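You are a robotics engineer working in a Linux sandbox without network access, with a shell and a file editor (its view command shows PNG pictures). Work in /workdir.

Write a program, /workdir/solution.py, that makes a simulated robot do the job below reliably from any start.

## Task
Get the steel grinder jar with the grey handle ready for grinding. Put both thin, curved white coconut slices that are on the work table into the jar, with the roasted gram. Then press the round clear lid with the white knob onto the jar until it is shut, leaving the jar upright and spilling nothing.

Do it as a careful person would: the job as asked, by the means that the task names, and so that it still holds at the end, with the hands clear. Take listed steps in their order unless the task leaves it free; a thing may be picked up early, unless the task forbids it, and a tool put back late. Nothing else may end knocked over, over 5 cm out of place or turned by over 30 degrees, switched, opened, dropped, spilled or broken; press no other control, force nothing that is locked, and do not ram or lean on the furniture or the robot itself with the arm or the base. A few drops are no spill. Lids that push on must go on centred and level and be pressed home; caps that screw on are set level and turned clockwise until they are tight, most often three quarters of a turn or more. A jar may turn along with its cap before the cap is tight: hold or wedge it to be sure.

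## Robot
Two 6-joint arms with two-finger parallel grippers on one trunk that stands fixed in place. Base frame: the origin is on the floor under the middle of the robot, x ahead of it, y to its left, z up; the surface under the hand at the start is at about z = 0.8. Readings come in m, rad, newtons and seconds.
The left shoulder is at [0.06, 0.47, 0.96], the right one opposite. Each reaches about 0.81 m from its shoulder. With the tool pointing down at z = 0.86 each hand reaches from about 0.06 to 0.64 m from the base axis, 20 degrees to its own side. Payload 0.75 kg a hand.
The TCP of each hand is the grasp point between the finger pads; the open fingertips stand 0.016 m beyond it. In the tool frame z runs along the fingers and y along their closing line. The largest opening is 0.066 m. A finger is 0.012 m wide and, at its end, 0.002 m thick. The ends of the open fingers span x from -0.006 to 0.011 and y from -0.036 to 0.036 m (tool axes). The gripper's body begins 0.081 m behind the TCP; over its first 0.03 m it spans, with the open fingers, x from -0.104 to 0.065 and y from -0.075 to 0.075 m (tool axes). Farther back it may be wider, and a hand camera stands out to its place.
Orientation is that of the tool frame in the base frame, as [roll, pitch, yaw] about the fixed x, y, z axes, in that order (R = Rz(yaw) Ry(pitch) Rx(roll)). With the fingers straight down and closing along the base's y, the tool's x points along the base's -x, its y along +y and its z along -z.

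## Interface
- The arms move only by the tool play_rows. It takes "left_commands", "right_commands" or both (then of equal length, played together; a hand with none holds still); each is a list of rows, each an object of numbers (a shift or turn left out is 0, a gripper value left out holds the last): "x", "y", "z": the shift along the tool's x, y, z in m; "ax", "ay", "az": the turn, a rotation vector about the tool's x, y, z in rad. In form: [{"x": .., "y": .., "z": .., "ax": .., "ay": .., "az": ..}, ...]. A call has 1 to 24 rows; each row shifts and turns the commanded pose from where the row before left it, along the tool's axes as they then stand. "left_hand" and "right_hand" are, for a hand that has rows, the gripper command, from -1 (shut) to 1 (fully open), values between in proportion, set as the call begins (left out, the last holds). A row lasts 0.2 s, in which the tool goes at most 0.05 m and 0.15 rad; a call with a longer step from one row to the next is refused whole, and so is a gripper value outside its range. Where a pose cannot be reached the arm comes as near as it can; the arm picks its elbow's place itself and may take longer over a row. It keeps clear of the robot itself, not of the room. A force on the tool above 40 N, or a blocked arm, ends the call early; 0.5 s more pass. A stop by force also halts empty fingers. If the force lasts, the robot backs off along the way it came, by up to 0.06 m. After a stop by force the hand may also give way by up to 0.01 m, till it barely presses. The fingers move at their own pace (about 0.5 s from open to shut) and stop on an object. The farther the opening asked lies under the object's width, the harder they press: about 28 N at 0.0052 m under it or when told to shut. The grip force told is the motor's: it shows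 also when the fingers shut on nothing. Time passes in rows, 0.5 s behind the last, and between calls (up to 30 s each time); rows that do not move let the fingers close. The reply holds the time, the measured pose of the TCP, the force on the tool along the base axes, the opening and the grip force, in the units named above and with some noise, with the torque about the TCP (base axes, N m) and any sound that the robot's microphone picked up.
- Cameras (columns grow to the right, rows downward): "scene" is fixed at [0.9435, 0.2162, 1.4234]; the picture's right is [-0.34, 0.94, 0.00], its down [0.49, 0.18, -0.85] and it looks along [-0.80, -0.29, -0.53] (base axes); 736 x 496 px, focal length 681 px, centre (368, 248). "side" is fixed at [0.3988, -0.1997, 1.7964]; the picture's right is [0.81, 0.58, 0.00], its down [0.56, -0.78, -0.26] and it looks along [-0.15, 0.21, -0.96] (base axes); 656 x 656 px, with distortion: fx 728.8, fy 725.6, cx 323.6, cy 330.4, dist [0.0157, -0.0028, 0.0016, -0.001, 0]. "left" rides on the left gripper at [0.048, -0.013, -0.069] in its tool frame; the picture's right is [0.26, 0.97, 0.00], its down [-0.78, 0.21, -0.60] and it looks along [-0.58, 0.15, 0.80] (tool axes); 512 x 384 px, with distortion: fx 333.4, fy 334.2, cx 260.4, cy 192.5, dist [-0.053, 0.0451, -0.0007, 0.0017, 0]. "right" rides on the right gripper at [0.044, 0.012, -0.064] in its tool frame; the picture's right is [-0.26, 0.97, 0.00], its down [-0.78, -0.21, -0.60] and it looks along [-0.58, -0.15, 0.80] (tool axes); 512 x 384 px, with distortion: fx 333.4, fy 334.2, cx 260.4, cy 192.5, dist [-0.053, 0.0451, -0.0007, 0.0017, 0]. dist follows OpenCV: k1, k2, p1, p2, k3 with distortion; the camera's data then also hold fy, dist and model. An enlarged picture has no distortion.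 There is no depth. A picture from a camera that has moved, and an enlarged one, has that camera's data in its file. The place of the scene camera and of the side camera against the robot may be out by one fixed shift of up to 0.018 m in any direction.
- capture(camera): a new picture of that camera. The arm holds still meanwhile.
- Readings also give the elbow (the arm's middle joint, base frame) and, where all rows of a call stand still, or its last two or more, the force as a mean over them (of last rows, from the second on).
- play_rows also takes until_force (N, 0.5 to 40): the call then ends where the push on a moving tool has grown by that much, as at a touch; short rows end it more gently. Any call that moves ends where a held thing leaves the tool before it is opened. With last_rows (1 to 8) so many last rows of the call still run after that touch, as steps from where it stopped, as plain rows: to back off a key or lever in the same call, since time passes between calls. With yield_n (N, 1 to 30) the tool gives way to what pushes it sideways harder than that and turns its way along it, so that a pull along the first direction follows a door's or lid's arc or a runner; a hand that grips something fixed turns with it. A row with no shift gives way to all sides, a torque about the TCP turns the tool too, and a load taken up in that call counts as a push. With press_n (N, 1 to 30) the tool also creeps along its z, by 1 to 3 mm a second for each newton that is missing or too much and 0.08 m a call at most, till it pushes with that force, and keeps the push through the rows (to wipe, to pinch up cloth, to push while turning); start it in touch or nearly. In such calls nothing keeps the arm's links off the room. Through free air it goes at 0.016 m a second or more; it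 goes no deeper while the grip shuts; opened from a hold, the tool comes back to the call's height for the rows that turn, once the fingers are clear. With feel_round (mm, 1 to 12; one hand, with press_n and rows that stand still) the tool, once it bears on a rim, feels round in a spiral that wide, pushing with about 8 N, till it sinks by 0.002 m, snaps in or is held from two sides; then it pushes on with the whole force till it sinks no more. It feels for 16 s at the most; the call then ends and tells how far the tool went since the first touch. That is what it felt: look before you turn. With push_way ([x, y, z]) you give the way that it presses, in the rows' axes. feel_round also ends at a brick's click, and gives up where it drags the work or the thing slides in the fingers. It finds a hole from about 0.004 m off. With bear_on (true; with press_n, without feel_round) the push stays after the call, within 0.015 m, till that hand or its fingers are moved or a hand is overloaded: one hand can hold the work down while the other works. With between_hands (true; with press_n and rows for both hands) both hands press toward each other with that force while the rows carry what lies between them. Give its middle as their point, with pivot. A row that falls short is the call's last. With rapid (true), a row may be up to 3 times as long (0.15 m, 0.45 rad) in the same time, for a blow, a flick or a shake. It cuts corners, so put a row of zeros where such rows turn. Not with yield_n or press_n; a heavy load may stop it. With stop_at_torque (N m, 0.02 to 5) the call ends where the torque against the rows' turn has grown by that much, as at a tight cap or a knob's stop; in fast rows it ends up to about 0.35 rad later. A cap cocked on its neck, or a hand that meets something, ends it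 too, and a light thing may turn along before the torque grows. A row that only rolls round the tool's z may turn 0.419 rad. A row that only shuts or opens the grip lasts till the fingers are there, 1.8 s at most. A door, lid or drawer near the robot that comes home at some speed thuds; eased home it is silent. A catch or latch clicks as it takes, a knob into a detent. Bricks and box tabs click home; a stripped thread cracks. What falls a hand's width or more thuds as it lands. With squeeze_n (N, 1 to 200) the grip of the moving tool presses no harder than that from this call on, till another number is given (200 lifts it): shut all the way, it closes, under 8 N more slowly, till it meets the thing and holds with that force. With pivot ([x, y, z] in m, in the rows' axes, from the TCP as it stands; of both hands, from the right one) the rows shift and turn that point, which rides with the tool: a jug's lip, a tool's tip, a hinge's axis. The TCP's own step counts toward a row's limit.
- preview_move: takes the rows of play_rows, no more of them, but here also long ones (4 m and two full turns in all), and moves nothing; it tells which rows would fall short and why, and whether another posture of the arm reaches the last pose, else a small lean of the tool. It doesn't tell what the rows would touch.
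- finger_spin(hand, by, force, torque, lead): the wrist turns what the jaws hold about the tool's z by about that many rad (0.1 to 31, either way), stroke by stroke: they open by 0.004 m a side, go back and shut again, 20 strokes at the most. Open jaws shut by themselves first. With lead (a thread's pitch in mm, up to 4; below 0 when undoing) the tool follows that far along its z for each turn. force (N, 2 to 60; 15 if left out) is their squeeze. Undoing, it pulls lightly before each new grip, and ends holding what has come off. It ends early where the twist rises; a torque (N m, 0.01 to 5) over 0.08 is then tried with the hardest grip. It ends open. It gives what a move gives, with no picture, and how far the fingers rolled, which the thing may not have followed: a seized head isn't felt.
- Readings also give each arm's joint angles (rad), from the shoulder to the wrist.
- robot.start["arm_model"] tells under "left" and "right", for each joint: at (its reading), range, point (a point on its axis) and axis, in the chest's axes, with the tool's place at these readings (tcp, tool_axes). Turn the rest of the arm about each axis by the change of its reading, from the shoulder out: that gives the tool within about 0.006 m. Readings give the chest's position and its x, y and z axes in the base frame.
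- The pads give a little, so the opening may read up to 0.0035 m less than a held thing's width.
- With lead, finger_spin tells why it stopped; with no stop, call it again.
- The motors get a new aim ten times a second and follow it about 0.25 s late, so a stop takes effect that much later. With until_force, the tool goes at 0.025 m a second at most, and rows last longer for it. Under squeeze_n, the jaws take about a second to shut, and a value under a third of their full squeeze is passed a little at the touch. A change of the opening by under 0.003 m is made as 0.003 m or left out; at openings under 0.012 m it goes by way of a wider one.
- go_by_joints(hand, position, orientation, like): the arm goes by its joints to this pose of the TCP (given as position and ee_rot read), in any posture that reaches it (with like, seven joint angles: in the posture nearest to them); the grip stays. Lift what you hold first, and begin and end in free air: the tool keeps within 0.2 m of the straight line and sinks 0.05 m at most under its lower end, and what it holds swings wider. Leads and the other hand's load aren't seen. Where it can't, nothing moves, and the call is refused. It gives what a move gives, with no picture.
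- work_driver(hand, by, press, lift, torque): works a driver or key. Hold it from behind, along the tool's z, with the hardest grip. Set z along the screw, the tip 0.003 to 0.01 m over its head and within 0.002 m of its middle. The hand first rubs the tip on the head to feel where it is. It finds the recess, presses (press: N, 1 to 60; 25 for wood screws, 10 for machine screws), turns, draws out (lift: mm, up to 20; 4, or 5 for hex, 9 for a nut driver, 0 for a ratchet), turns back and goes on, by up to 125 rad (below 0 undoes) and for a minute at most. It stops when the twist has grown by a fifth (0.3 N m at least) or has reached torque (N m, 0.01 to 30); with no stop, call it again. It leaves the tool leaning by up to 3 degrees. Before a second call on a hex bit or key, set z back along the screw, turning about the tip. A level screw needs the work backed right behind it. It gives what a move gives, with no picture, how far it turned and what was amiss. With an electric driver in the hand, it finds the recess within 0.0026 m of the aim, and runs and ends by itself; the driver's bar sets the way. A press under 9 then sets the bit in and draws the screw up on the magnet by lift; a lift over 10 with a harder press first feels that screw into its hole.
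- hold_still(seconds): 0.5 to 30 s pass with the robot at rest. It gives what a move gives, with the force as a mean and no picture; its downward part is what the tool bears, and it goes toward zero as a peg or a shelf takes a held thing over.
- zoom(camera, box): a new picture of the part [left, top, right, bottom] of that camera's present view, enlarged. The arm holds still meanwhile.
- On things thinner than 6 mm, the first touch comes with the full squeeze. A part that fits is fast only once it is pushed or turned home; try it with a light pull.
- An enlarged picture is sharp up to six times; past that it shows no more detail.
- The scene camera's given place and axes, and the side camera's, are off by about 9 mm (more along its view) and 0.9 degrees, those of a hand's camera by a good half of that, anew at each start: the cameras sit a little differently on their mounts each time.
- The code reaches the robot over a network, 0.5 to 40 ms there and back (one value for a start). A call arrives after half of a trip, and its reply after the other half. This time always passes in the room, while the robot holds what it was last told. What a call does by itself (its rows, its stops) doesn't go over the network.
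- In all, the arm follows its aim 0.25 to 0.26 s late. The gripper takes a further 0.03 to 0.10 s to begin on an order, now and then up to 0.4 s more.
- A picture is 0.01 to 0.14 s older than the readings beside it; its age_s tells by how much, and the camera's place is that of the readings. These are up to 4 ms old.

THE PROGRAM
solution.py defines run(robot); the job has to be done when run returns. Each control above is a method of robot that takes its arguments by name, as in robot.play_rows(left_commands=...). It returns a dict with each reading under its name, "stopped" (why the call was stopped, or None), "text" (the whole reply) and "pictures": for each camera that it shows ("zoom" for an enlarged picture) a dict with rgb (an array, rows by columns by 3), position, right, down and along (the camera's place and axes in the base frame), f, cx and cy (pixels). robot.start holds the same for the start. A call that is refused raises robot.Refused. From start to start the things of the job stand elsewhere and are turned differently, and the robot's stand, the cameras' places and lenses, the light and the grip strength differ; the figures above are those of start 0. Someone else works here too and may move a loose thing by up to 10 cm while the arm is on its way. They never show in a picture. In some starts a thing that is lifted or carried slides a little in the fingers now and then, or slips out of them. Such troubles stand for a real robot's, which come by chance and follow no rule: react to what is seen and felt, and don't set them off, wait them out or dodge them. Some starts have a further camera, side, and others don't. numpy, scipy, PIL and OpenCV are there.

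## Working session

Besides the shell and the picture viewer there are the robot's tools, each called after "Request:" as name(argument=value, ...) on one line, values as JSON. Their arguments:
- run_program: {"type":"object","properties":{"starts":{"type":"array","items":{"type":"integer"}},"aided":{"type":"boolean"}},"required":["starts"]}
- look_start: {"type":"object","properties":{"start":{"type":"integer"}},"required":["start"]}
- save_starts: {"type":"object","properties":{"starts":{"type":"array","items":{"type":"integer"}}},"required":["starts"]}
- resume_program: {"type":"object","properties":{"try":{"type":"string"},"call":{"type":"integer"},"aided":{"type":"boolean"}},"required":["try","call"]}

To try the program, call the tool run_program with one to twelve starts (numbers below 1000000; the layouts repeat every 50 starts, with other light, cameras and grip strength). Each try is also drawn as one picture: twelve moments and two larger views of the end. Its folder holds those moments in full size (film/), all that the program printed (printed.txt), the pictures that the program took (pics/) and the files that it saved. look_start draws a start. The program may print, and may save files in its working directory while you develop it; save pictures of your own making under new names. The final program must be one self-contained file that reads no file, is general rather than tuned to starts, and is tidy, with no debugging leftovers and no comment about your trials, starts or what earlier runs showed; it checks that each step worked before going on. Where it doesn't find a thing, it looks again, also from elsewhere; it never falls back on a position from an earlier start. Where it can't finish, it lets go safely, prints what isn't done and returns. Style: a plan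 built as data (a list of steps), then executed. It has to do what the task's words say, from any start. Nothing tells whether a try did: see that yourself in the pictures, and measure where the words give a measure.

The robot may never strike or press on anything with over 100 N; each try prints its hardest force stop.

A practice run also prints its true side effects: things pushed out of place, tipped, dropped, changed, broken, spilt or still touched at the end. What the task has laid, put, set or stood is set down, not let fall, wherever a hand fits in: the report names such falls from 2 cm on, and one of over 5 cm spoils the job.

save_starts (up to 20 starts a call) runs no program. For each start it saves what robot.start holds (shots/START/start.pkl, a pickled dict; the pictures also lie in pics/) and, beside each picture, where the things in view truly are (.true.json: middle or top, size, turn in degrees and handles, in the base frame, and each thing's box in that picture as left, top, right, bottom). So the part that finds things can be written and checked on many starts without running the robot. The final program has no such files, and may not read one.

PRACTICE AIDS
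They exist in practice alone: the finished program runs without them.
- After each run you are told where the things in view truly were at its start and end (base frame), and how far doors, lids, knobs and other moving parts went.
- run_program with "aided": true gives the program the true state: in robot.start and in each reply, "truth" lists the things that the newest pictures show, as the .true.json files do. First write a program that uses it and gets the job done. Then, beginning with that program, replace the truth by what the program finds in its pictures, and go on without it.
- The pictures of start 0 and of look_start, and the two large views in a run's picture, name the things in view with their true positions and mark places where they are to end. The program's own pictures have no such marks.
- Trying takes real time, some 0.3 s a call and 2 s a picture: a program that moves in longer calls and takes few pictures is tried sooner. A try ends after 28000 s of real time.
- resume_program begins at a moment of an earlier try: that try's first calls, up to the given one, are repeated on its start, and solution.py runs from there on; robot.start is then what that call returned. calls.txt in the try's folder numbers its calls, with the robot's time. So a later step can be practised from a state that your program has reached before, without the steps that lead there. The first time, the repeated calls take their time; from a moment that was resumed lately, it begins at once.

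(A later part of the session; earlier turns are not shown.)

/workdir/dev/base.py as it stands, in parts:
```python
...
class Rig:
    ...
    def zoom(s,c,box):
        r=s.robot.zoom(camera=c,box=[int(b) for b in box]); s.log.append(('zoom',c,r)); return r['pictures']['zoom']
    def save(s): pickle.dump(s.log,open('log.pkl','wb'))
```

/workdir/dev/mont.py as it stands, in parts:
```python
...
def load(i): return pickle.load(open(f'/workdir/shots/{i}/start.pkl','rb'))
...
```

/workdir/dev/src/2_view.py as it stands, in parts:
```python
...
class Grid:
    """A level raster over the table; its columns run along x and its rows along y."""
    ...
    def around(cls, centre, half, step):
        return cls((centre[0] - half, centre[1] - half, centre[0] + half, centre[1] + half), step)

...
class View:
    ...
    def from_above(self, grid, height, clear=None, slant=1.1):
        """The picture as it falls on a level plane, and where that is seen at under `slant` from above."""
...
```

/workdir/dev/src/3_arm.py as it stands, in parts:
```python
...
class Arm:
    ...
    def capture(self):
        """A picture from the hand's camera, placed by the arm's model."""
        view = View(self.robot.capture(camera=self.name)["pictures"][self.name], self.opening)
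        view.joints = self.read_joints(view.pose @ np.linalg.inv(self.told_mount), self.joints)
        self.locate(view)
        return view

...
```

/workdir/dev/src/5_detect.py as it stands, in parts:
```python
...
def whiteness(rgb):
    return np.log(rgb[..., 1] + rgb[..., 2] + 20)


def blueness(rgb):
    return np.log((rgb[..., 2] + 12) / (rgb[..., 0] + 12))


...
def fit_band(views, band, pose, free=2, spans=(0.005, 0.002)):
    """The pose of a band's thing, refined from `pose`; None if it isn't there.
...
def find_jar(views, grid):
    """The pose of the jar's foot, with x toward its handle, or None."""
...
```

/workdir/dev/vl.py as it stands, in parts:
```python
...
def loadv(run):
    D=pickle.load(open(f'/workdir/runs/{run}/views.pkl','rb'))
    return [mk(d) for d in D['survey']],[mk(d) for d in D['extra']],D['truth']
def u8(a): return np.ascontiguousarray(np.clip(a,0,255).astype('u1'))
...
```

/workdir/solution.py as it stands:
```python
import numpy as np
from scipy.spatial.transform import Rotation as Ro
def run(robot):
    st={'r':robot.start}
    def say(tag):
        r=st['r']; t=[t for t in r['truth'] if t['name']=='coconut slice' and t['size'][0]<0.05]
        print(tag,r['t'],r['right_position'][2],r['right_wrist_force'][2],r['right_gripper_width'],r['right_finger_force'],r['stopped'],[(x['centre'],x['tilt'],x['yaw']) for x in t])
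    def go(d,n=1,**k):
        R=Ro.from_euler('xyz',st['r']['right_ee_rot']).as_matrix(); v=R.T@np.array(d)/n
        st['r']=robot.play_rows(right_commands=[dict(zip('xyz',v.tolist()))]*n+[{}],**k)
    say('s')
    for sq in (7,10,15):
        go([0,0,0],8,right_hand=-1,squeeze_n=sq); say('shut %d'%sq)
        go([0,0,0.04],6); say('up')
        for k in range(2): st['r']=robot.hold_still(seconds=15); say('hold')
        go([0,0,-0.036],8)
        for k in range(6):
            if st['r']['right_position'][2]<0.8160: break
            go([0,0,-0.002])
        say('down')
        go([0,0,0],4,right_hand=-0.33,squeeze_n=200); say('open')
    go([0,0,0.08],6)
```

```bash
cd /workdir && cat dev/src/6_plan.py dev/src/7_job.py
```

```text
# ------------------------------------------------------------------------ choosing hand poses

PITCHES = np.radians([0, -10, 10, -20, 20, -30, 30])
HEADINGS = np.radians(np.arange(0, 360, 15))
NO_POINTS = np.zeros((0, 3))
SLICE_OPENING = 0.022
LID_OPENING = 0.055
KNOB = np.array([0.0, 0.0, 0.045])      # where the TCP grips the lid, from the lid's foot


@dataclass
class Option:
    """A pose of the hand for some purpose; the more awkward, the more it costs."""
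    cost: float
    pose: np.ndarray
    pitch: float = 0.0


@dataclass
class Load:
    """A thing in the fingers."""
    pitch: float
    foot: np.ndarray        # the point that it stands on, in the tool frame
    points: np.ndarray      # its outline, in the tool frame


def hand_surface(opening):
    """Points all over the fingers, the camera and the gripper's body."""
    sections = [finger_corners(side, opening).reshape(-1, 4, 3) for side in (-1, 1)]
    fingers = [np.linspace(finger[:-1], finger[1:], 6).reshape(-1, 3) for finger in sections]
    body = box(np.linspace(-0.104, 0.065, 15), np.linspace(-0.075, 0.075, 13), (-0.081, -0.1))
    camera = box(np.linspace(0.025, 0.075, 5), np.linspace(-0.04, 0.04, 7), (-0.05, -0.065))
    return np.vstack(fingers + [body, camera])


def clearance(points, jar, lid=None):
    """The least distance from these points to the jar and the lid."""
    def over(sideways, upward):
        return np.hypot(np.maximum(sideways, 0), np.maximum(upward, 0)).min()

    x, y, z = place(np.linalg.inv(jar), points).T
    radius = np.hypot(x, y)
    least = min(over(np.abs(radius - 0.056) - 0.004, z - 0.104), over(radius - 0.066, z - 0.04),
                over(np.maximum(np.abs(x - 0.089) - 0.036, np.abs(y) - 0.016), z - 0.113))
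    if lid is not None:
        x, y, z = place(np.linalg.inv(lid), points).T
        least = min(least, over(np.hypot(x, y) - 0.06, z - 0.02), over(np.hypot(x, y) - 0.016, z - 0.047))
    return least


def slice_grasps(arc, pitch):
    """Grasps across a slice, with the fingertips on the table."""
    for way, flip, skew, roll in product((0.0, -0.006, 0.006, -0.012, 0.012), (0.0, np.pi),
                                         np.radians([0, -15, 15]), np.radians([0, -5, 5, -10, 10])):
        point, heading = arc.at(way)
        lift = 0.005 * abs(np.sin(pitch)) + (SLICE_OPENING / 2 + 0.002) * abs(np.sin(roll))
        cost = 5 * abs(pitch) + 20 * abs(roll) + 120 * abs(way) + 6 * abs(skew)
        yield Option(cost, hand_pose(point + UP * lift, heading + flip + skew, pitch, roll, FINGERTIP), pitch)


def slice_drops(jar, held_pitch, taken):
    """Poses that hold a slice just over the gram, if possible beside the `taken` spots."""
    taken = cKDTree(place(jar, np.vstack([taken, np.zeros(3)]))[:, :2])
    for heading, (ahead, aside) in product(HEADINGS, product((0.0, -0.007, 0.007), (0.0, -0.014, 0.014))):
        point = np.r_[jar[:2, 3], GRAM + 0.011] + ahead * direction(heading) + aside * direction(heading + np.pi / 2)
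        line = point + np.linspace(-0.02, 0.02, 9)[:, None] * direction(heading)
        overlap = np.mean(taken.query(line[:, :2])[0] < 0.012)
        for pitch, roll in product(PITCHES[np.abs(PITCHES - held_pitch) < np.radians(25)], np.radians([0, -10, 10])):
            cost = 2 * abs(pitch) + 3 * abs(pitch - held_pitch) + 4 * abs(roll) + 3 * overlap
            yield Option(cost, hand_pose(point, heading, pitch, roll, FINGERTIP), pitch)


def knob_grasps(lid, pitch):
    """Grasps on the knob of a lid at this pose; leaning toward the camera spoils its view."""
    for heading in HEADINGS:
        yield Option(3 * abs(pitch) + 10 * max(pitch, 0), lid @ hand_pose(KNOB, heading, pitch, point=(0.002, 0, 0)), pitch)


def viewpoints(target, distance, slant, pitch):
    """Poses from which the hand's camera sees a target at this distance and slant from above."""
    for heading in HEADINGS:
        eye = target + distance * (UP * np.cos(slant) - direction(heading) * np.sin(slant))
        yield Option(distance * 10 + slant * 5, hand_pose(eye, heading, pitch, point=CAMERA), pitch)


def cheapest(arm, options, body, jar, lid=None):
    """The cheapest option that an arm can come down to with `body` clear of jar and lid, or None."""
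    twist, ranked = arm.twist(arm.pose), []
    for option in options:
        stretch = np.linalg.norm(arm.wrist(option.pose) + UP * 0.02)
        if stretch < WRIST_REACH - 0.003 and abs(arm.twist(option.pose)) < 2.9:
            strain = 40 * max(stretch - 0.565, 0) + 0.2 * abs(arm.twist(option.pose) - twist)
            ranked.append(Option(option.cost + strain, option.pose, option.pitch))
    ranked.sort(key=lambda option: option.cost)
    best = None
    for option in ranked:
        if best and option.cost >= best.cost:
            break
        if clearance(place(option.pose, body), jar, lid) > 0.005:
            way = arm.way_up(option.pose)
            room = clearance(np.vstack([place(pose, body) for pose in way]), jar, lid)
            option.cost += 400 * max(0.014 - room, 0)
            if room > 0.005 and (not best or option.cost < best.cost):
                if arm.joints_for(way[0]) is not None and arm.joints_for(way[-1]) is not None:
                    best = option
    return best


# ----------------------------------------------------------------------------------- the job

# Poses of the left hand for looking over the table (x, y, z, heading and pitch in degrees);
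# the right hand mirrors them.
SURVEY = ((0.20, 0.27, 1.10, -15, -12), (0.22, 0.08, 1.08, -15, -12), (0.38, 0.36, 1.08, -105, -10),
          (0.36, 0.20, 1.00, -95, 0), (0.50, 0.22, 1.02, 175, -10), (0.34, 0.04, 1.00, 70, -5))
SURVEY_SHIFTS = ((0.0, 0.0), (0.0, 0.05), (-0.02, 0.1))     # later surveys look from elsewhere
SPARE_SPOTS = tuple(product(np.arange(0.28, 0.47, 0.02), np.arange(-0.26, 0.27, 0.02)))
HANDOVER_COST = 15.0


class Job:
    """What is known of the things, and the actions that the plan is made of."""

    def __init__(self, robot):
        self.robot = robot
        self.arms = [Arm(robot, name) for name in ("left", "right")]
        self.table = None
        self.surveys = 0
        self.jar = self.lid = None      # poses of their feet
        self.slices = []                # those on the table
        self.loaded = 0                 # the slices seen in the jar
        self.taken = NO_POINTS          # the spots in the jar that these cover
        self.snapped = False            # the lid has been heard to go home
        self.shut = False               # it has also been seen to sit right
        self.parked = False

    def other(self, arm):
        return self.arms[arm is self.arms[0]]

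    # Looking.

    def look(self, arm):
        """A picture from a hand, placed by the table's grain; it also refines the hand's pose."""
        view = arm.capture()
        view.mask_fingers()
        modelled = view.hand
        if self.table.settle(view):
            arm.touch_up = view.hand @ np.linalg.inv(modelled)
        else:
            view.hand, view.pose = arm.touch_up @ view.hand, arm.touch_up @ view.pose
        return view

    def sweep(self, arm, take):
        """Pictures of the table from all round, each made by take()."""
        ahead, aside = SURVEY_SHIFTS[self.surveys % len(SURVEY_SHIFTS)]
        views = []
        for x, y, z, heading, pitch in SURVEY:
            arm.move(hand_pose([x + ahead, arm.side * (y + aside), z], arm.side * np.radians(heading), np.radians(pitch)))
            views.append(take())
        arm.park()
        return views

    def calibrate(self):
        """Calibrates both arms on their first sweeps, and gives the pictures of these."""
        shots = []
        for arm in self.arms:
            views = self.sweep(arm, arm.capture)
            find_mount(arm, views)
            for view in views:
                arm.locate(view)
                view.mask_fingers()
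                shots.append((arm, view))
        self.table = TableMap(shots)
        return [view for _, view in shots]

    def survey(self):
        """Finds the jar, the lid and the slices anew."""
        for arm in self.arms:
            arm.park()
            arm.grip(OPEN)
        if self.table is None:
            views = self.calibrate()
        else:
            views = [view for arm in self.arms for view in self.sweep(arm, lambda: self.look(arm))]
        self.surveys += 1
        self.slices = []
        area = Grid(WORK_AREA, 0.002)
        jar, self.lid = find_jar(views, area), find_standing(views, LID_RING, area)
        if self.lid is None and self.jar is not None:
            self.lid = find_standing(views, LID_RING, Grid.around(self.jar[:2, 3], 0.06, 0.002), TABLE + SEAT, 5)
            jar = self.jar if jar is None and self.lid is not None else jar
        if jar is None or self.lid is None:
            raise Trouble(f"the {'jar' if jar is None else 'lid'} is not in sight")
        self.jar = jar
        if self.loaded < 2:
            hidden = place(jar, JAR_BODY), place(jar, JAR_HANDLE), place(self.lid, LID_BODY)
            self.slices = find_slices(views, Grid(WORK_AREA, 0.001), hidden)
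            if len(self.slices) + self.loaded < 2:
                self.count_slices()

    def look_down(self, target):
        """A picture from straight over a target, by the hand that gets there best."""
        options = [option for slant, pitch in ((0, -25), (6, -20), (12, -10))
                   for option in viewpoints(target, 0.23, np.radians(slant), np.radians(pitch))]
        choices = [(cheapest(arm, options, hand_surface(OPEN), self.jar), arm) for arm in self.arms]
        choices = [(option.cost + 3 * apart(arm.pose[:3, 3], target), option, arm) for option, arm in choices if option]
        if not choices:
            raise Trouble("no hand can look into the jar")
        _, option, arm = min(choices, key=lambda choice: choice[0])
        self.post_watcher(arm, option.pose[:3, 3])
        arm.grip(OPEN)
        arm.travel(option.pose)
        return self.look(arm), arm

    def count_slices(self):
        view, arm = self.look_down(np.r_[self.jar[:2, 3], GRAM])
        self.check_jar([view, self.look(self.other(arm))])
        self.loaded, self.taken = slices_in_jar(view, self.jar)

    def post_watcher(self, worker, *places):
        """Brings the other hand to where it sees the jar and keeps off the worker at these places."""
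        watcher, rim = self.other(worker), self.jar[:3, 3] + UP * 0.1
        options = [option for distance, slant, pitch in ((0.4, 49, 20), (0.47, 49, 20), (0.5, 58, 28))
                   for option in viewpoints(rim, distance, np.radians(slant), np.radians(pitch))
                   if all(apart(option.pose[:3, 3], spot) > 0.22 and watcher.side * (option.pose[1, 3] - spot[1]) > 0.15
                          for spot in (rim,) + places)]
        for option in options:
            option.cost += 3 * apart(option.pose[:3, 3], watcher.pose[:3, 3]) - 8 * watcher.side * (option.pose[1, 3] - rim[1])
        choice = cheapest(watcher, options, hand_surface(OPEN), self.jar)
        if choice is None:
            watcher.park()
        elif np.abs(gap(watcher.pose, choice.pose)).max() > 0.03:
            watcher.travel(choice.pose)

    def check_jar(self, views):
        """Measures the jar anew in these pictures; tells whether it has stayed where it was."""
        jar = fit_band(views, JAR_RIM, self.jar)
        if jar is None:
            jar = find_jar(views, Grid.around(self.jar[:2, 3], 0.12, 0.002))
        if jar is None:
            raise Trouble("the jar is no longer in sight")
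        stayed = apart(jar[:3, 3], self.jar[:3, 3]) < 0.004
        self.jar = jar
        return stayed

    # Picking up and putting down.

    def choose_pick(self, grasps, goals, opening, lid):
        """The arm and the grasp by which a thing is best brought to its goal, or else handed over."""
        body, plans = hand_surface(opening), []
        for pitch, arm in product(PITCHES, self.arms):
            least = min([plan[0] for plan in plans], default=np.inf)
            grasp = cheapest(arm, (option for option in grasps(pitch) if option.cost < least), body, self.jar, lid)
            if grasp and grasp.cost < least:
                goal = cheapest(arm, goals(pitch), body, self.jar)
                plans.append((grasp.cost + (goal.cost if goal else HANDOVER_COST), arm, grasp))
        if not plans:
            raise Trouble("no hand can get at it")
        return min(plans, key=lambda plan: plan[0])[1:]

    def approach(self, arm, grasp, opening, height):
        """Brings the open hand to `height` over a grasp, and gives its picture from there."""
        self.post_watcher(arm, grasp.pose[:3, 3])
        arm.rise()
        arm.grip(opening)
        arm.travel(grasp.pose)
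        if apart(grasp.pose[:3, 3], self.jar[:3, 3]) < 0.33 and self.lid[2, 3] < TABLE + SEAT / 2:
            if not self.check_jar([self.look(arm), self.look(self.other(arm))]):
                raise Trouble("the jar has been moved")
        arm.move(arm.way_up(grasp.pose)[4], 0.03)
        arm.move(arm.raised(grasp.pose, height), 0.02)
        return self.look(arm)

    def take(self, arm, grasp, widths, foot, points):
        """Shuts the fingers on a thing of a width between `widths`, and lifts it."""
        arm.grip(0.0)
        if not widths[0] < arm.opening < widths[1]:
            width = arm.opening
            arm.grip(max(SLICE_OPENING, min(width + 0.015, OPEN)))
            raise Trouble(f"the fingers closed to {width * 1000:.0f} mm")
        to_tool = np.linalg.inv(arm.pose)
        arm.load = Load(grasp.pitch, place(to_tool, foot), place(to_tool, points))
        arm.rise()
        self.check_load(arm)

    @staticmethod
    def check_load(arm):
        if arm.opening < 0.0025:
            arm.load = None
            raise Trouble("it has slipped from the fingers")

    @staticmethod
    def let_go(arm):
        arm.grip(min(arm.opening + 0.012, OPEN))
        arm.load = None
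        arm.rise()

    def bring(self, arm, goals, body):
        """Carries the load over the jar, wherever that now is; gives the best of goals(), if any."""
        for _ in range(3):
            goal = cheapest(arm, goals(), body, self.jar)
            if goal is None:
                return None
            self.post_watcher(arm)
            arm.travel(goal.pose)
            self.check_load(arm)
            before, views = self.jar, [self.look(arm), self.look(self.other(arm))]
            if self.check_jar(views):
                return shifted(goal.pose, self.jar[:3, 3] - before[:3, 3])
        raise Trouble("the jar does not stay put")

    def set_down(self, arm):
        """Puts the load on a free spot of the table, within reach of the arm nearest to the jar."""
        shoulder = min((each.shoulder for each in self.arms), key=lambda point: apart(point, self.jar[:3, 3]))
        options = []
        for x, y in SPARE_SPOTS:
            spot = np.array([x, y, TABLE])
            room = clearance(LID_BODY + spot, self.jar, self.lid)
            if room > 0.015 and all(apart(spot, arc.middle) > 0.1 for arc in self.slices):
                cost = 50 * max(apart(spot, shoulder), 0.48) + 50 * max(0.06 - room, 0) + apart(spot, arm.pose[:3, 3])
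                options += [Option(cost, hand_pose(spot, heading, arm.load.pitch, point=arm.load.foot))
                            for heading in HEADINGS]
        spot = cheapest(arm, options, np.vstack([hand_surface(arm.opening), arm.load.points]), self.jar, self.lid)
        if spot is None:
            raise Trouble("there is no free spot to put it down")
        self.other(arm).park()
        arm.travel(spot.pose)
        arm.move(arm.raised(spot.pose, 0.02), 0.02)
        arm.lower(shifted(spot.pose, -UP * 0.002))
        self.let_go(arm)

    def free_hands(self):
        """Puts down whatever is held, and takes the hands up."""
        for arm in self.arms:
            if arm.load is not None and (arm.opening < 0.0025 or self.snapped):
                self.let_go(arm)
            arm.rise()
            if arm.load is not None:
                self.set_down(arm)

    # The slices.

    def load_slice(self):
        """Brings one slice from the table onto the gram."""
        if not self.slices:
            raise Trouble("no slice is in sight on the table")
        arc = self.slices.pop(0)
        arm, grasp = self.choose_pick(lambda pitch: slice_grasps(arc, pitch),
                                      lambda pitch: slice_drops(self.jar, pitch, self.taken), SLICE_OPENING, self.lid)
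        if not shows_slice(self.approach(arm, grasp, SLICE_OPENING, 0.028), arc):
            raise Trouble("the slice is no longer where it was")
        if arm.lower(shifted(grasp.pose, -UP * 0.001)) > 0.005:
            raise Trouble("a finger has landed on something")
        outline = np.array([arc.at(way)[0] for way in np.linspace(-0.55, 0.55, 11) * arc.length])
        self.take(arm, grasp, (0.0025, 0.014), place(grasp.pose, FINGERTIP), outline + UP * 0.003)

        body = np.vstack([hand_surface(arm.opening + 0.012), arm.load.points])
        drop = self.bring(arm, lambda: slice_drops(self.jar, grasp.pitch, self.taken), body)
        if drop is None:
            return self.set_down(arm)
        arm.move(arm.way_up(drop)[3], 0.02, within=0.003)
        arm.move(arm.raised(drop, 0.015), 0.012)
        if arm.lower(drop, 0.005) > 0.006:
            raise Trouble("the hand does not get down to the gram")
        self.let_go(arm)
        self.count_slices()

    # The lid.

    def held_lid(self, arm):
        """The lid's pose in the tool frame: its tilt as the other hand sees it, its place as this one does."""
        own, other = self.look(arm), self.look(self.other(arm))
        lid = fit_band([own, other], LID_RING, own.hand @ self.grip, 5, (0.012, 0.005, 0.002))
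        if lid is None:
            raise Trouble("the lid does not show in the fingers")
        for view, free in ((other, 5), (own, 3)):
            refined = fit_band([view], LID_RING, lid, free, (0.003, 0.002))
            lid = lid if refined is None else refined
        self.grip = np.linalg.inv(own.hand) @ lid
        return lid

    def seated_hand(self, arm, shift):
        """The hand's pose, turned as little as may be, that puts the lid level on the jar."""
        lid = arm.pose @ self.grip
        change = np.r_[self.jar[:3, 3] + UP * SEAT + shift - lid[:3, 3], np.cross(lid[:3, 2], UP)]
        return nudge(change, lid[:3, 3]) @ arm.pose

    def press(self, arm):
        """Presses straight down, harder and harder, until the lid snaps home."""
        start = arm.pose
        for _ in range(14):
            if arm.snapped or arm.force[2] > 30:
                break
            arm.move(shifted(start, UP * (arm.pose[2, 3] - start[2, 3] - 0.004)), 0.012)
        self.snapped = arm.snapped

    def close_jar(self):
        """Takes the lid by its knob, sets it on the jar and presses it home."""
        seats = lambda pitch: knob_grasps(frame(position=self.jar[:3, 3] + UP * SEAT), pitch)
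        arm, grasp = self.choose_pick(lambda pitch: knob_grasps(self.lid, pitch), seats, LID_OPENING, None)
        lid = fit_band([self.approach(arm, grasp, LID_OPENING, 0.03)], LID_RING, self.lid, 3)
        if lid is None:
            raise Trouble("the lid is no longer where it was")
        grasp.pose = shifted(grasp.pose, lid[:3, 3] - self.lid[:3, 3])
        if arm.lower(grasp.pose) > 0.003:
            raise Trouble("a finger has landed on something")
        arm.move(grasp.pose, 0.012, within=0.0015)
        self.grip, self.lid = np.linalg.inv(arm.pose) @ lid, None
        self.take(arm, grasp, (0.022, 0.035), lid[:3, 3], place(lid, LID_BODY))

        shift = np.zeros(3)
        arm.snapped = False
        for _ in range(4):
            if self.bring(arm, lambda: seats(grasp.pitch), hand_surface(arm.opening)) is None:
                return self.set_down(arm)
            for height in (0.02, 0.01):
                self.held_lid(arm)
                arm.move(shifted(self.seated_hand(arm, shift), UP * height), 0.012, within=0.002)
            self.held_lid(arm)
            if arm.lower(shifted(self.seated_hand(arm, shift), -UP * 0.002), 0.002) < 0.005:
                self.press(arm)
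            if self.snapped:
                break
            shift = shift + 0.03 * np.r_[self.held_lid(arm)[:2, 2], 0.0].clip(-0.04, 0.04)
        else:
            raise Trouble("the lid does not go home")
        self.lid = arm.pose @ self.grip
        arm.move(shifted(arm.pose, UP * 0.0005), 0.012)
        self.let_go(arm)
        self.check_lid()

    def check_lid(self):
        view, arm = self.look_down(self.lid[:3, 3] - UP * 0.04)
        lid = fit_band([view, self.look(self.other(arm))], LID_RING, self.lid, 5)
        self.shut = self.snapped and lid is not None and tilt_of(lid) < 0.04 and lid[2, 3] < TABLE + SEAT + 0.002

    def clear_hands(self):
        for arm in self.arms:
            arm.park()
        self.parked = True


@dataclass(frozen=True)
class Step:
    name: str
    act: object
    done: object
    tries: int


PLAN = [
    Step("find the jar, its lid and the slices", Job.survey, lambda job: job.lid is not None and job.slices, 4),
    Step("put the first slice into the jar", Job.load_slice, lambda job: job.loaded >= 1, 6),
    Step("put the second slice into the jar", Job.load_slice, lambda job: job.loaded >= 2, 6),
    Step("press the lid shut", Job.close_jar, lambda job: job.shut, 6),
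    Step("take the hands clear", Job.clear_hands, lambda job: job.parked, 2),
]


def carry_out(job, step):
    """Tries a step until its check holds; before each further try, looks at everything anew."""
    for attempt in range(step.tries):
        try:
            if attempt:
                job.free_hands()
                job.survey()
            if not step.done(job):
                step.act(job)
            if step.done(job):
                return True
        except (Trouble, job.robot.Refused) as trouble:
            print(f"{step.name}: {trouble}")
    return False


def run(robot):
    job = Job(robot)
    for index, step in enumerate(PLAN):
        if not carry_out(job, step):
            for tidy_up in (job.free_hands, job.clear_hands):
                try:
                    tidy_up()
                except (Trouble, robot.Refused) as trouble:
                    print(f"while stopping: {trouble}")
            print("Not done: " + "; ".join(later.name for later in PLAN[index:]) + ".")
            return
    print("Done: both slices are in the jar and its lid is shut.")
```

```bash
cd /workdir && cat dev/dbg.py dev/vl.py dev/build.sh; ls; ls runs 2>/dev/null; ls dev
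```

```text
# ==== dev wrapper
import pickle, time
np.set_printoptions(linewidth=200, suppress=True, precision=4)
_LOG=open('log.txt','w'); _V=[]; _ST={'truth':None,'last':{},'t':0}
def _log(*a): print('%6.1f'%_ST['t'],*a,file=_LOG,flush=True)
def _mm(x): return (np.asarray(x)*1e3).round(1)
def _wrap(cls,name,post):
    f=getattr(cls,name) if cls else globals()[name]
    def g(*a,**k):
        t=time.process_time()
        try: r=f(*a,**k)
        except Trouble as e: _log('!!',name,e); raise
        post(r,time.process_time()-t,*a,**k); return r
    if cls: setattr(cls,name,g)
    else: globals()[name]=g
def _truth(rep):
    for t in rep.get('truth') or []:
        if t['name'] in('coconut slice','jar spindle','grinder jar lid'):
            k=t['name']+str(t.get('size',[0])[0] if t['name']=='coconut slice' else ''); c=np.array(t['centre']); o=_ST['last'].get(k)
            if o is None or np.abs(o[0]-c).max()>0.0009 or o[1]!=t.get('tilt'):
                _ST['last'][k]=(c,t.get('tilt')); _log('      truth',k,c,t.get('tilt'),t.get('yaw'))
def _note(r,dt,arm,rep):
    _ST['t']=rep['t']; ex=[l for l in rep['text'].split('\n') if not l.startswith(('left','right','chest','t:'))]
    _log('    ',arm.name[0],_mm(arm.pose[:3,3]),'F',arm.force,'w',arm.opening,rep.get('stopped') or '',ex or ''); _truth(rep)
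_wrap(Arm,'note',_note)
def _look(v,dt,job,arm):
    _V.append(v); _log('look',len(_V)-1,arm.name,'matched',getattr(job.table,'matched',None),'touch',_mm(gap(arm.modelled(arm.joints,arm.errors),arm.pose)))
_wrap(Job,'look',_look)
_wrap(Job,'calibrate',lambda r,dt,job:(_V.extend(r),_log('calib %.1fs'%dt,job.table.links,np.round(np.percentile(job.table.misses,[50,100]),2))))
_wrap(Job,'survey',lambda r,dt,job:_log('survey %.1fs'%dt,'jar',_mm(job.jar[:2,3]),round(np.degrees(np.arctan2(job.jar[1,0],job.jar[0,0]))),'lid',_mm(job.lid[:3,3]),[(_mm(a.middle[:2]).tolist(),_mm([a.radius,a.length,a.width]).tolist(),round(a.paleness,2)) for a in job.slices]))
_wrap(Job,'choose_pick',lambda r,dt,job,*a:_log('pick %.1fs'%dt,r[0].name,_mm(r[1].pose[:3,3]),'pitch',round(np.degrees(r[1].pitch)),'roll',round(np.degrees(r[1].pose[2,1])),'twist %.1f cost %.1f'%(r[0].twist(r[1].pose),r[1].cost)))
_wrap(Job,'bring',lambda r,dt,job,arm,*a:_log('bring %.1fs'%dt,None if r is None else (_mm(r[:3,3]-job.jar[:3,3]),'pitch',round(-np.degrees(np.arcsin(r[2,0]))),'roll',round(np.degrees(r[2,1])),'twist %.1f'%arm.twist(r))))
_wrap(Job,'check_jar',lambda r,dt,job,*a:_log('jar',r,_mm(job.jar[:2,3])))
_wrap(Job,'count_slices',lambda r,dt,job:_log('count',job.loaded,len(job.taken)*2.5))
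_wrap(Job,'held_lid',lambda r,dt,job,arm:_log('held lid',_mm(r[:3,3]-job.jar[:3,3]),np.degrees(r[:2,2]).round(2),'in hand',_mm(job.grip[:3,3]),np.degrees(job.grip[:2,2]).round(2)))
_wrap(Job,'press',lambda r,dt,job,arm:_log('pressed',job.snapped,arm.force))
_wrap(Job,'set_down',lambda r,dt,job,arm:_log('set down'))
_wrap(Arm,'lower',lambda r,dt,arm,p,*a:_log('lowered',_mm(gap(p,arm.pose))))
_wrap(None,'shows_slice',lambda r,dt,*a:_log('shows',r))
_wrap(None,'fit_band',lambda r,dt,v,b,p,free=2,*a:_log('  fit',len(v),'jar' if b is JAR_RIM else 'lid',free,None if r is None else (_mm(r[:3,3]),np.degrees(r[:2,2]).round(2))))
_run=run
def run(robot):
    try: _run(robot)
    finally:
        pickle.dump(dict(survey=[],extra=[dict(v.__dict__,rgb=v.rgb.astype('u1')) for v in _V],truth=robot.start.get('truth')),open('views.pkl','wb'))
import sys,glob,pickle; sys.path.insert(0,'/workdir/dev')
src=''.join(open(f).read() for f in sorted(glob.glob('/workdir/dev/src/*.py')))
exec(compile(src,'src','exec'))
from mont import grid as mgrid, save, truth
np.set_printoptions(linewidth=200,suppress=True,precision=4)
def mk(d):
    v=View.__new__(View); v.__dict__.update(d); v.rgb=v.rgb.astype('f4'); return v
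def loadv(run):
    D=pickle.load(open(f'/workdir/runs/{run}/views.pkl','rb'))
    return [mk(d) for d in D['survey']],[mk(d) for d in D['extra']],D['truth']
def u8(a): return np.ascontiguousarray(np.clip(a,0,255).astype('u1'))
def draw(im,v,pts,col=(255,0,0),sc=1):
    for u in v.pixels(pts):
        if abs(u).max()<5000: cv2.circle(im,tuple(np.round((u+0.5)*sc-0.5).astype(int).tolist()),0,col,-1)
def circ(c,r,z,n=120): return direction(np.linspace(0,2*np.pi,n,endpoint=False))*r+[c[0],c[1],z]
#!/bin/bash
# no arg: final; "dbg": with logging wrapper; further args: more files appended
cd /workdir; cat dev/src/*.py > solution.py; for f in "$@"; do cat dev/$f.py >> solution.py; done; python3 -c "import ast;ast.parse(open('solution.py').read())"
dev
pics
runs
shots
solution.py
start0
003_start0
004_start0
004_start4
005_start0
005_start4
006_start0
006_start1
006_start2
006_start3
007_start2
008_start2
009_start2
010_start0
011_start0
012_start0
013_start0
014_start0
015_start0
016_start0
017_start0
a.png
b.png
ba.py
ba_004_start0.pkl
ba_004_start4.pkl
base.py
build.sh
dbg.py
e2.py
e3.py
e4.py
e5.py
e6.py
e7.py
e8.py
fitm.py
kin.py
m_scene0.png
m_scene1.png
m_side.png
mont.py
src
survey_part.py
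vl.py
```

View /workdir/start0/pics/000_scene.png

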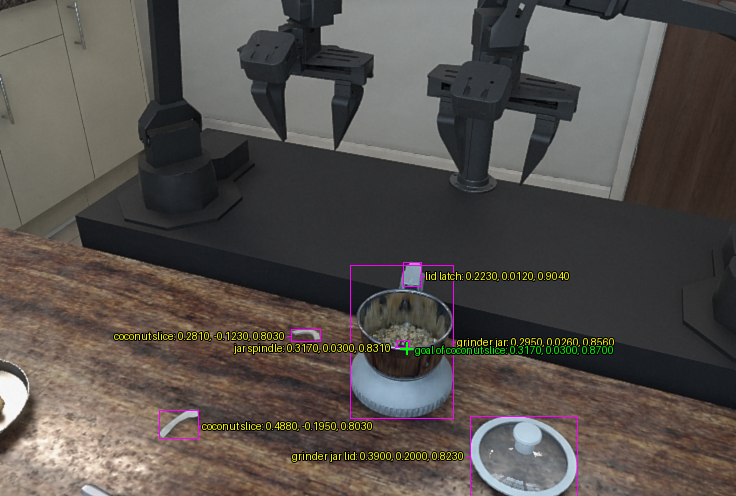

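```bash
cd /workdir && cat dev/mont.py; ls runs/015_start0 runs/015_start0/pics | head -80; python3 -c "
import json
for t in json.load(open('shots/0/pics/'+[f for f in __import__('os').listdir('shots/0/pics') if 'scene.true' in f][0])): print(t)
" 2>&1 | cut -c1-400
```

```text
import pickle, numpy as np, cv2, json, sys, os
def load(i): return pickle.load(open(f'/workdir/shots/{i}/start.pkl','rb'))
def truth(i):
    out={}
    L=[]
    for c in ['scene','side','left','right']:
        f=f'/workdir/shots/{i}/pics/000_{c}.true.json'
        if os.path.exists(f):
            for t in json.load(open(f))['things']:
                if not any(u['name']==t['name'] and u['centre']==t['centre'] for u in L): L.append(t)
    return L
def grid(ims,cols,sc=1.0):
    ims=[cv2.resize(a,None,fx=sc,fy=sc,interpolation=cv2.INTER_AREA if sc<1 else cv2.INTER_CUBIC) if sc!=1 else a for a in ims]
    h=max(a.shape[0] for a in ims); w=max(a.shape[1] for a in ims)
    rows=(len(ims)+cols-1)//cols
    M=np.zeros((rows*h,cols*w,3),np.uint8)
    for k,a in enumerate(ims):
        r,c=divmod(k,cols); M[r*h:r*h+a.shape[0],c*w:c*w+a.shape[1]]=a
    return M
def save(n,a): cv2.imwrite(n,cv2.cvtColor(a,cv2.COLOR_RGB2BGR))
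if __name__=='__main__':
    for i in range(30):
        s=load(i); T=truth(i)
        print(i,list(s['pictures']), np.round(s['pictures']['scene']['position'],2), s['pictures']['scene']['f'], 'L',s['left_position'],'chest',s['chest position'])
        for t in T:
            if t['name'] in('jar spindle','lid latch') : print('     ',t['name'],t['centre'],t.get('axis')); continue
            print('     ',t['name'],t['centre'],t.get('size'),t.get('yaw'),t.get('tilt'),t.get('foot_top_z'))
runs/015_start0:
calls.txt
film
film.png
log.txt
pics
printed.txt
solution.py
views.pkl

runs/015_start0/pics:
000_left.json
000_left.png
000_right.json
000_right.png
000_scene.json
000_scene.png
000_side.json
000_side.png
011_left.json
011_left.png
013_left.json
013_left.png
017_left.json
017_left.png
020_left.json
020_left.png
024_left.json
024_left.png
030_left.json
030_left.png
036_right.json
036_right.png
038_right.json
038_right.png
042_right.json
042_right.png
045_right.json
045_right.png
049_right.json
049_right.png
055_right.json
055_right.png
065_right.json
065_right.png
066_left.json
066_left.png
070_right.json
070_right.png
092_left.json
092_left.png
094_left.json
094_left.png
098_left.json
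098_left.png
100_left.json
100_left.png
103_left.json
103_left.png
108_left.json
108_left.png
113_right.json
113_right.png
115_right.json
115_right.png
119_right.json
119_right.png
121_right.json
121_right.png
124_right.json
124_right.png
129_right.json
129_right.png
136_right.json
136_right.png
137_left.json
137_left.png
140_right.json
140_right.png
151_right.json
time_s
things
```

```bash
cd /workdir && ls runs/*/pics | grep -i zoom | head; sed -n 55,75p runs/015_start0/calls.txt | cut -c1-150; cat > /tmp/z.py <<'EOF'
def run(robot):
    import numpy as np, pickle
    out=[]
    r=robot.capture(camera='left'); out.append(r['pictures']['left'])
    for box in ([156,92,356,292],[300,50,460,170],[-20,200,140,400]):
        try:
            r=robot.zoom(camera='left',box=box); print(r['text'], list(r['pictures'])); out.append(r['pictures']['zoom'])
        except robot.Refused as e: print('refused',e)
    for p in out: print({k:(v.shape if k=='rgb' else v) for k,v in p.items()})
    pickle.dump(out,open('z.pkl','wb'))
EOF
cp /tmp/z.py solution.py
```

```text
003_zoom.json
003_zoom.png
004_zoom.json
004_zoom.png
005_zoom.json
005_zoom.png
006_zoom.json
006_zoom.png
061_zoom.json
061_zoom.png
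55 146.4 s play_rows
56 147.3 s play_rows
57 148.3 s play_rows
58 149.2 s play_rows
59 150.1 s play_rows
60 151.7 s play_rows
61 154.2 s play_rows
62 156.7 s play_rows
63 160.7 s play_rows
64 162.0 s play_rows
65 167.3 s play_rows
66 172.3 s play_rows
67 174.8 s play_rows
68 179.4 s play_rows
69 179.4 s capture
70 182.3 s play_rows
71 182.3 s capture
72 188.1 s play_rows
73 191.6 s play_rows
74 191.6 s capture
75 194.9 s play_rows
```

Request:
resume_program(try="015_start0", call=66, aided=true)

```text
start 0: the program ran to its end; ended at 172 s after 4 calls; force stops 0; side effects: coconut broken; coconut is still touched; picture: runs/018_start0/film.png
truly, at the start (base frame, m): coconut slice middle [0.488, -0.195, 0.803], turned -31.0 degrees; grinder jar middle [0.295, 0.026, 0.856], turned 11.0 degrees; coconut slice middle [0.281, -0.123, 0.803], turned 107.0 degrees; lid latch middle [0.223, 0.012, 0.904], slid to 0.0 (shut 0.0, open 0.009); jar spindle middle [0.317, 0.03, 0.831], turned to -0.0 degrees (shut 0.0, open 360.0); grinder jar lid middle [0.39, 0.2, 0.823], turned -90.0 degrees
truly, at the end (base frame, m): coconut slice middle [0.488, -0.195, 0.803], turned -31.0 degrees; grinder jar middle [0.295, 0.026, 0.856], turned 11.0 degrees; coconut slice middle [0.255, -0.504, 1.074], turned 177.0 degrees; dough ball middle [0.555, -0.41, 0.816]; steel bowl middle [0.565, 0.55, 0.828], turned -90.0 degrees; kitchen scale tare button middle [0.517, 0.706, 0.819], slid to -0.0 (shut 0.0, open 0.002); small steel plate middle [0.575, -0.45, 0.809], turned -90.0 degrees; grinder jar lid middle [0.39, 0.2, 0.823], turned -90.0 degrees
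truly, parts that move: lid latch slides from 0 (shut) to 9 (open) mm: 0 at the start, 0 to 0 on the way, 0 at the end; jar spindle turns from 0 (shut) to 360 (open) degrees: -0 at the start, -0 to -0 on the way, -0 at the end; kitchen scale tare button slides from 0 (shut) to 2 (open) mm: -0 at the start, -0 to -0 on the way, -0 at the end
1.91 times; it has an f, cx and cy of its own ['zoom']
3.16 times; it has an f, cx and cy of its own ['zoom']
refused -20 is not a number from 0 to 512
{'position': array([0.2071, 0.4894, 1.157 ]), 'right': array([-0.3198,  0.9474,  0.0148]), 'down': array([0.7605, 0.2473, 0.6004]), 'along': array([ 0.5651,  0.2033, -0.7996]), 'f': 333.4, 'cx': 260.4, 'cy': 192.5, 'fy': 334.2, 'dist': array([-0.053 ,  0.0451, -0.0007,  0.0017,  0.    ]), 'model': 'radial', 'age_s': 0.039, 'rgb': (384, 512, 3)}
{'position': array([0.2071, 0.4894, 1.157 ]), 'right': array([-0.3198,  0.9474,  0.0148]), 'down': array([0.7605, 0.2473, 0.6004]), 'along': array([ 0.5651,  0.2033, -0.7996]), 'f': 635.6, 'cx': 264.8, 'cy': 192.7, 'age_s': 0.035, 'rgb': (384, 512, 3)}
{'position': array([0.2071, 0.4894, 1.157 ]), 'right': array([-0.3198,  0.9474,  0.0148]), 'down': array([0.7605, 0.2473, 0.6004]), 'along': array([ 0.5651,  0.2033, -0.7996]), 'f': 1052.2, 'cx': -125.1, 'cy': 454.4, 'age_s': 0.032, 'rgb': (384, 512, 3)}
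```

```bash
cd /workdir && cat > /tmp/a.py <<'EOF'
exec(open('/workdir/dev/vl.py').read())
_,V,T=loadv('015_start0')
v=V[32]
jar=find_jar(V[:12],Grid(WORK_AREA,0.002)); jar=fit_band([v],JAR_RIM,jar); print(jar[:3,3])
g=Grid.around(jar[:2,3],0.06,0.0004)
rgb,seen=v.from_above(g,GRAM+0.004)
b=cv2.GaussianBlur(blueness(rgb),(0,0),1.5); w=whiteness(rgb)
def n(a,lo,hi): return u8(np.repeat(((a-lo)/(hi-lo)*255)[...,None],3,-1))
print(np.percentile(b,[5,25,50,75,95]))
save('dev/a.png',mgrid([u8(cv2.resize(v.rgb,(401,301))),u8(rgb),n(b,-0.5,0.2),n(w,4,6.2)],4))
EOF
python3 /tmp/a.py
```

```text
[0.3182 0.0241 0.8   ]
[-0.3545 -0.2221 -0.1302 -0.0388  0.1777]
```

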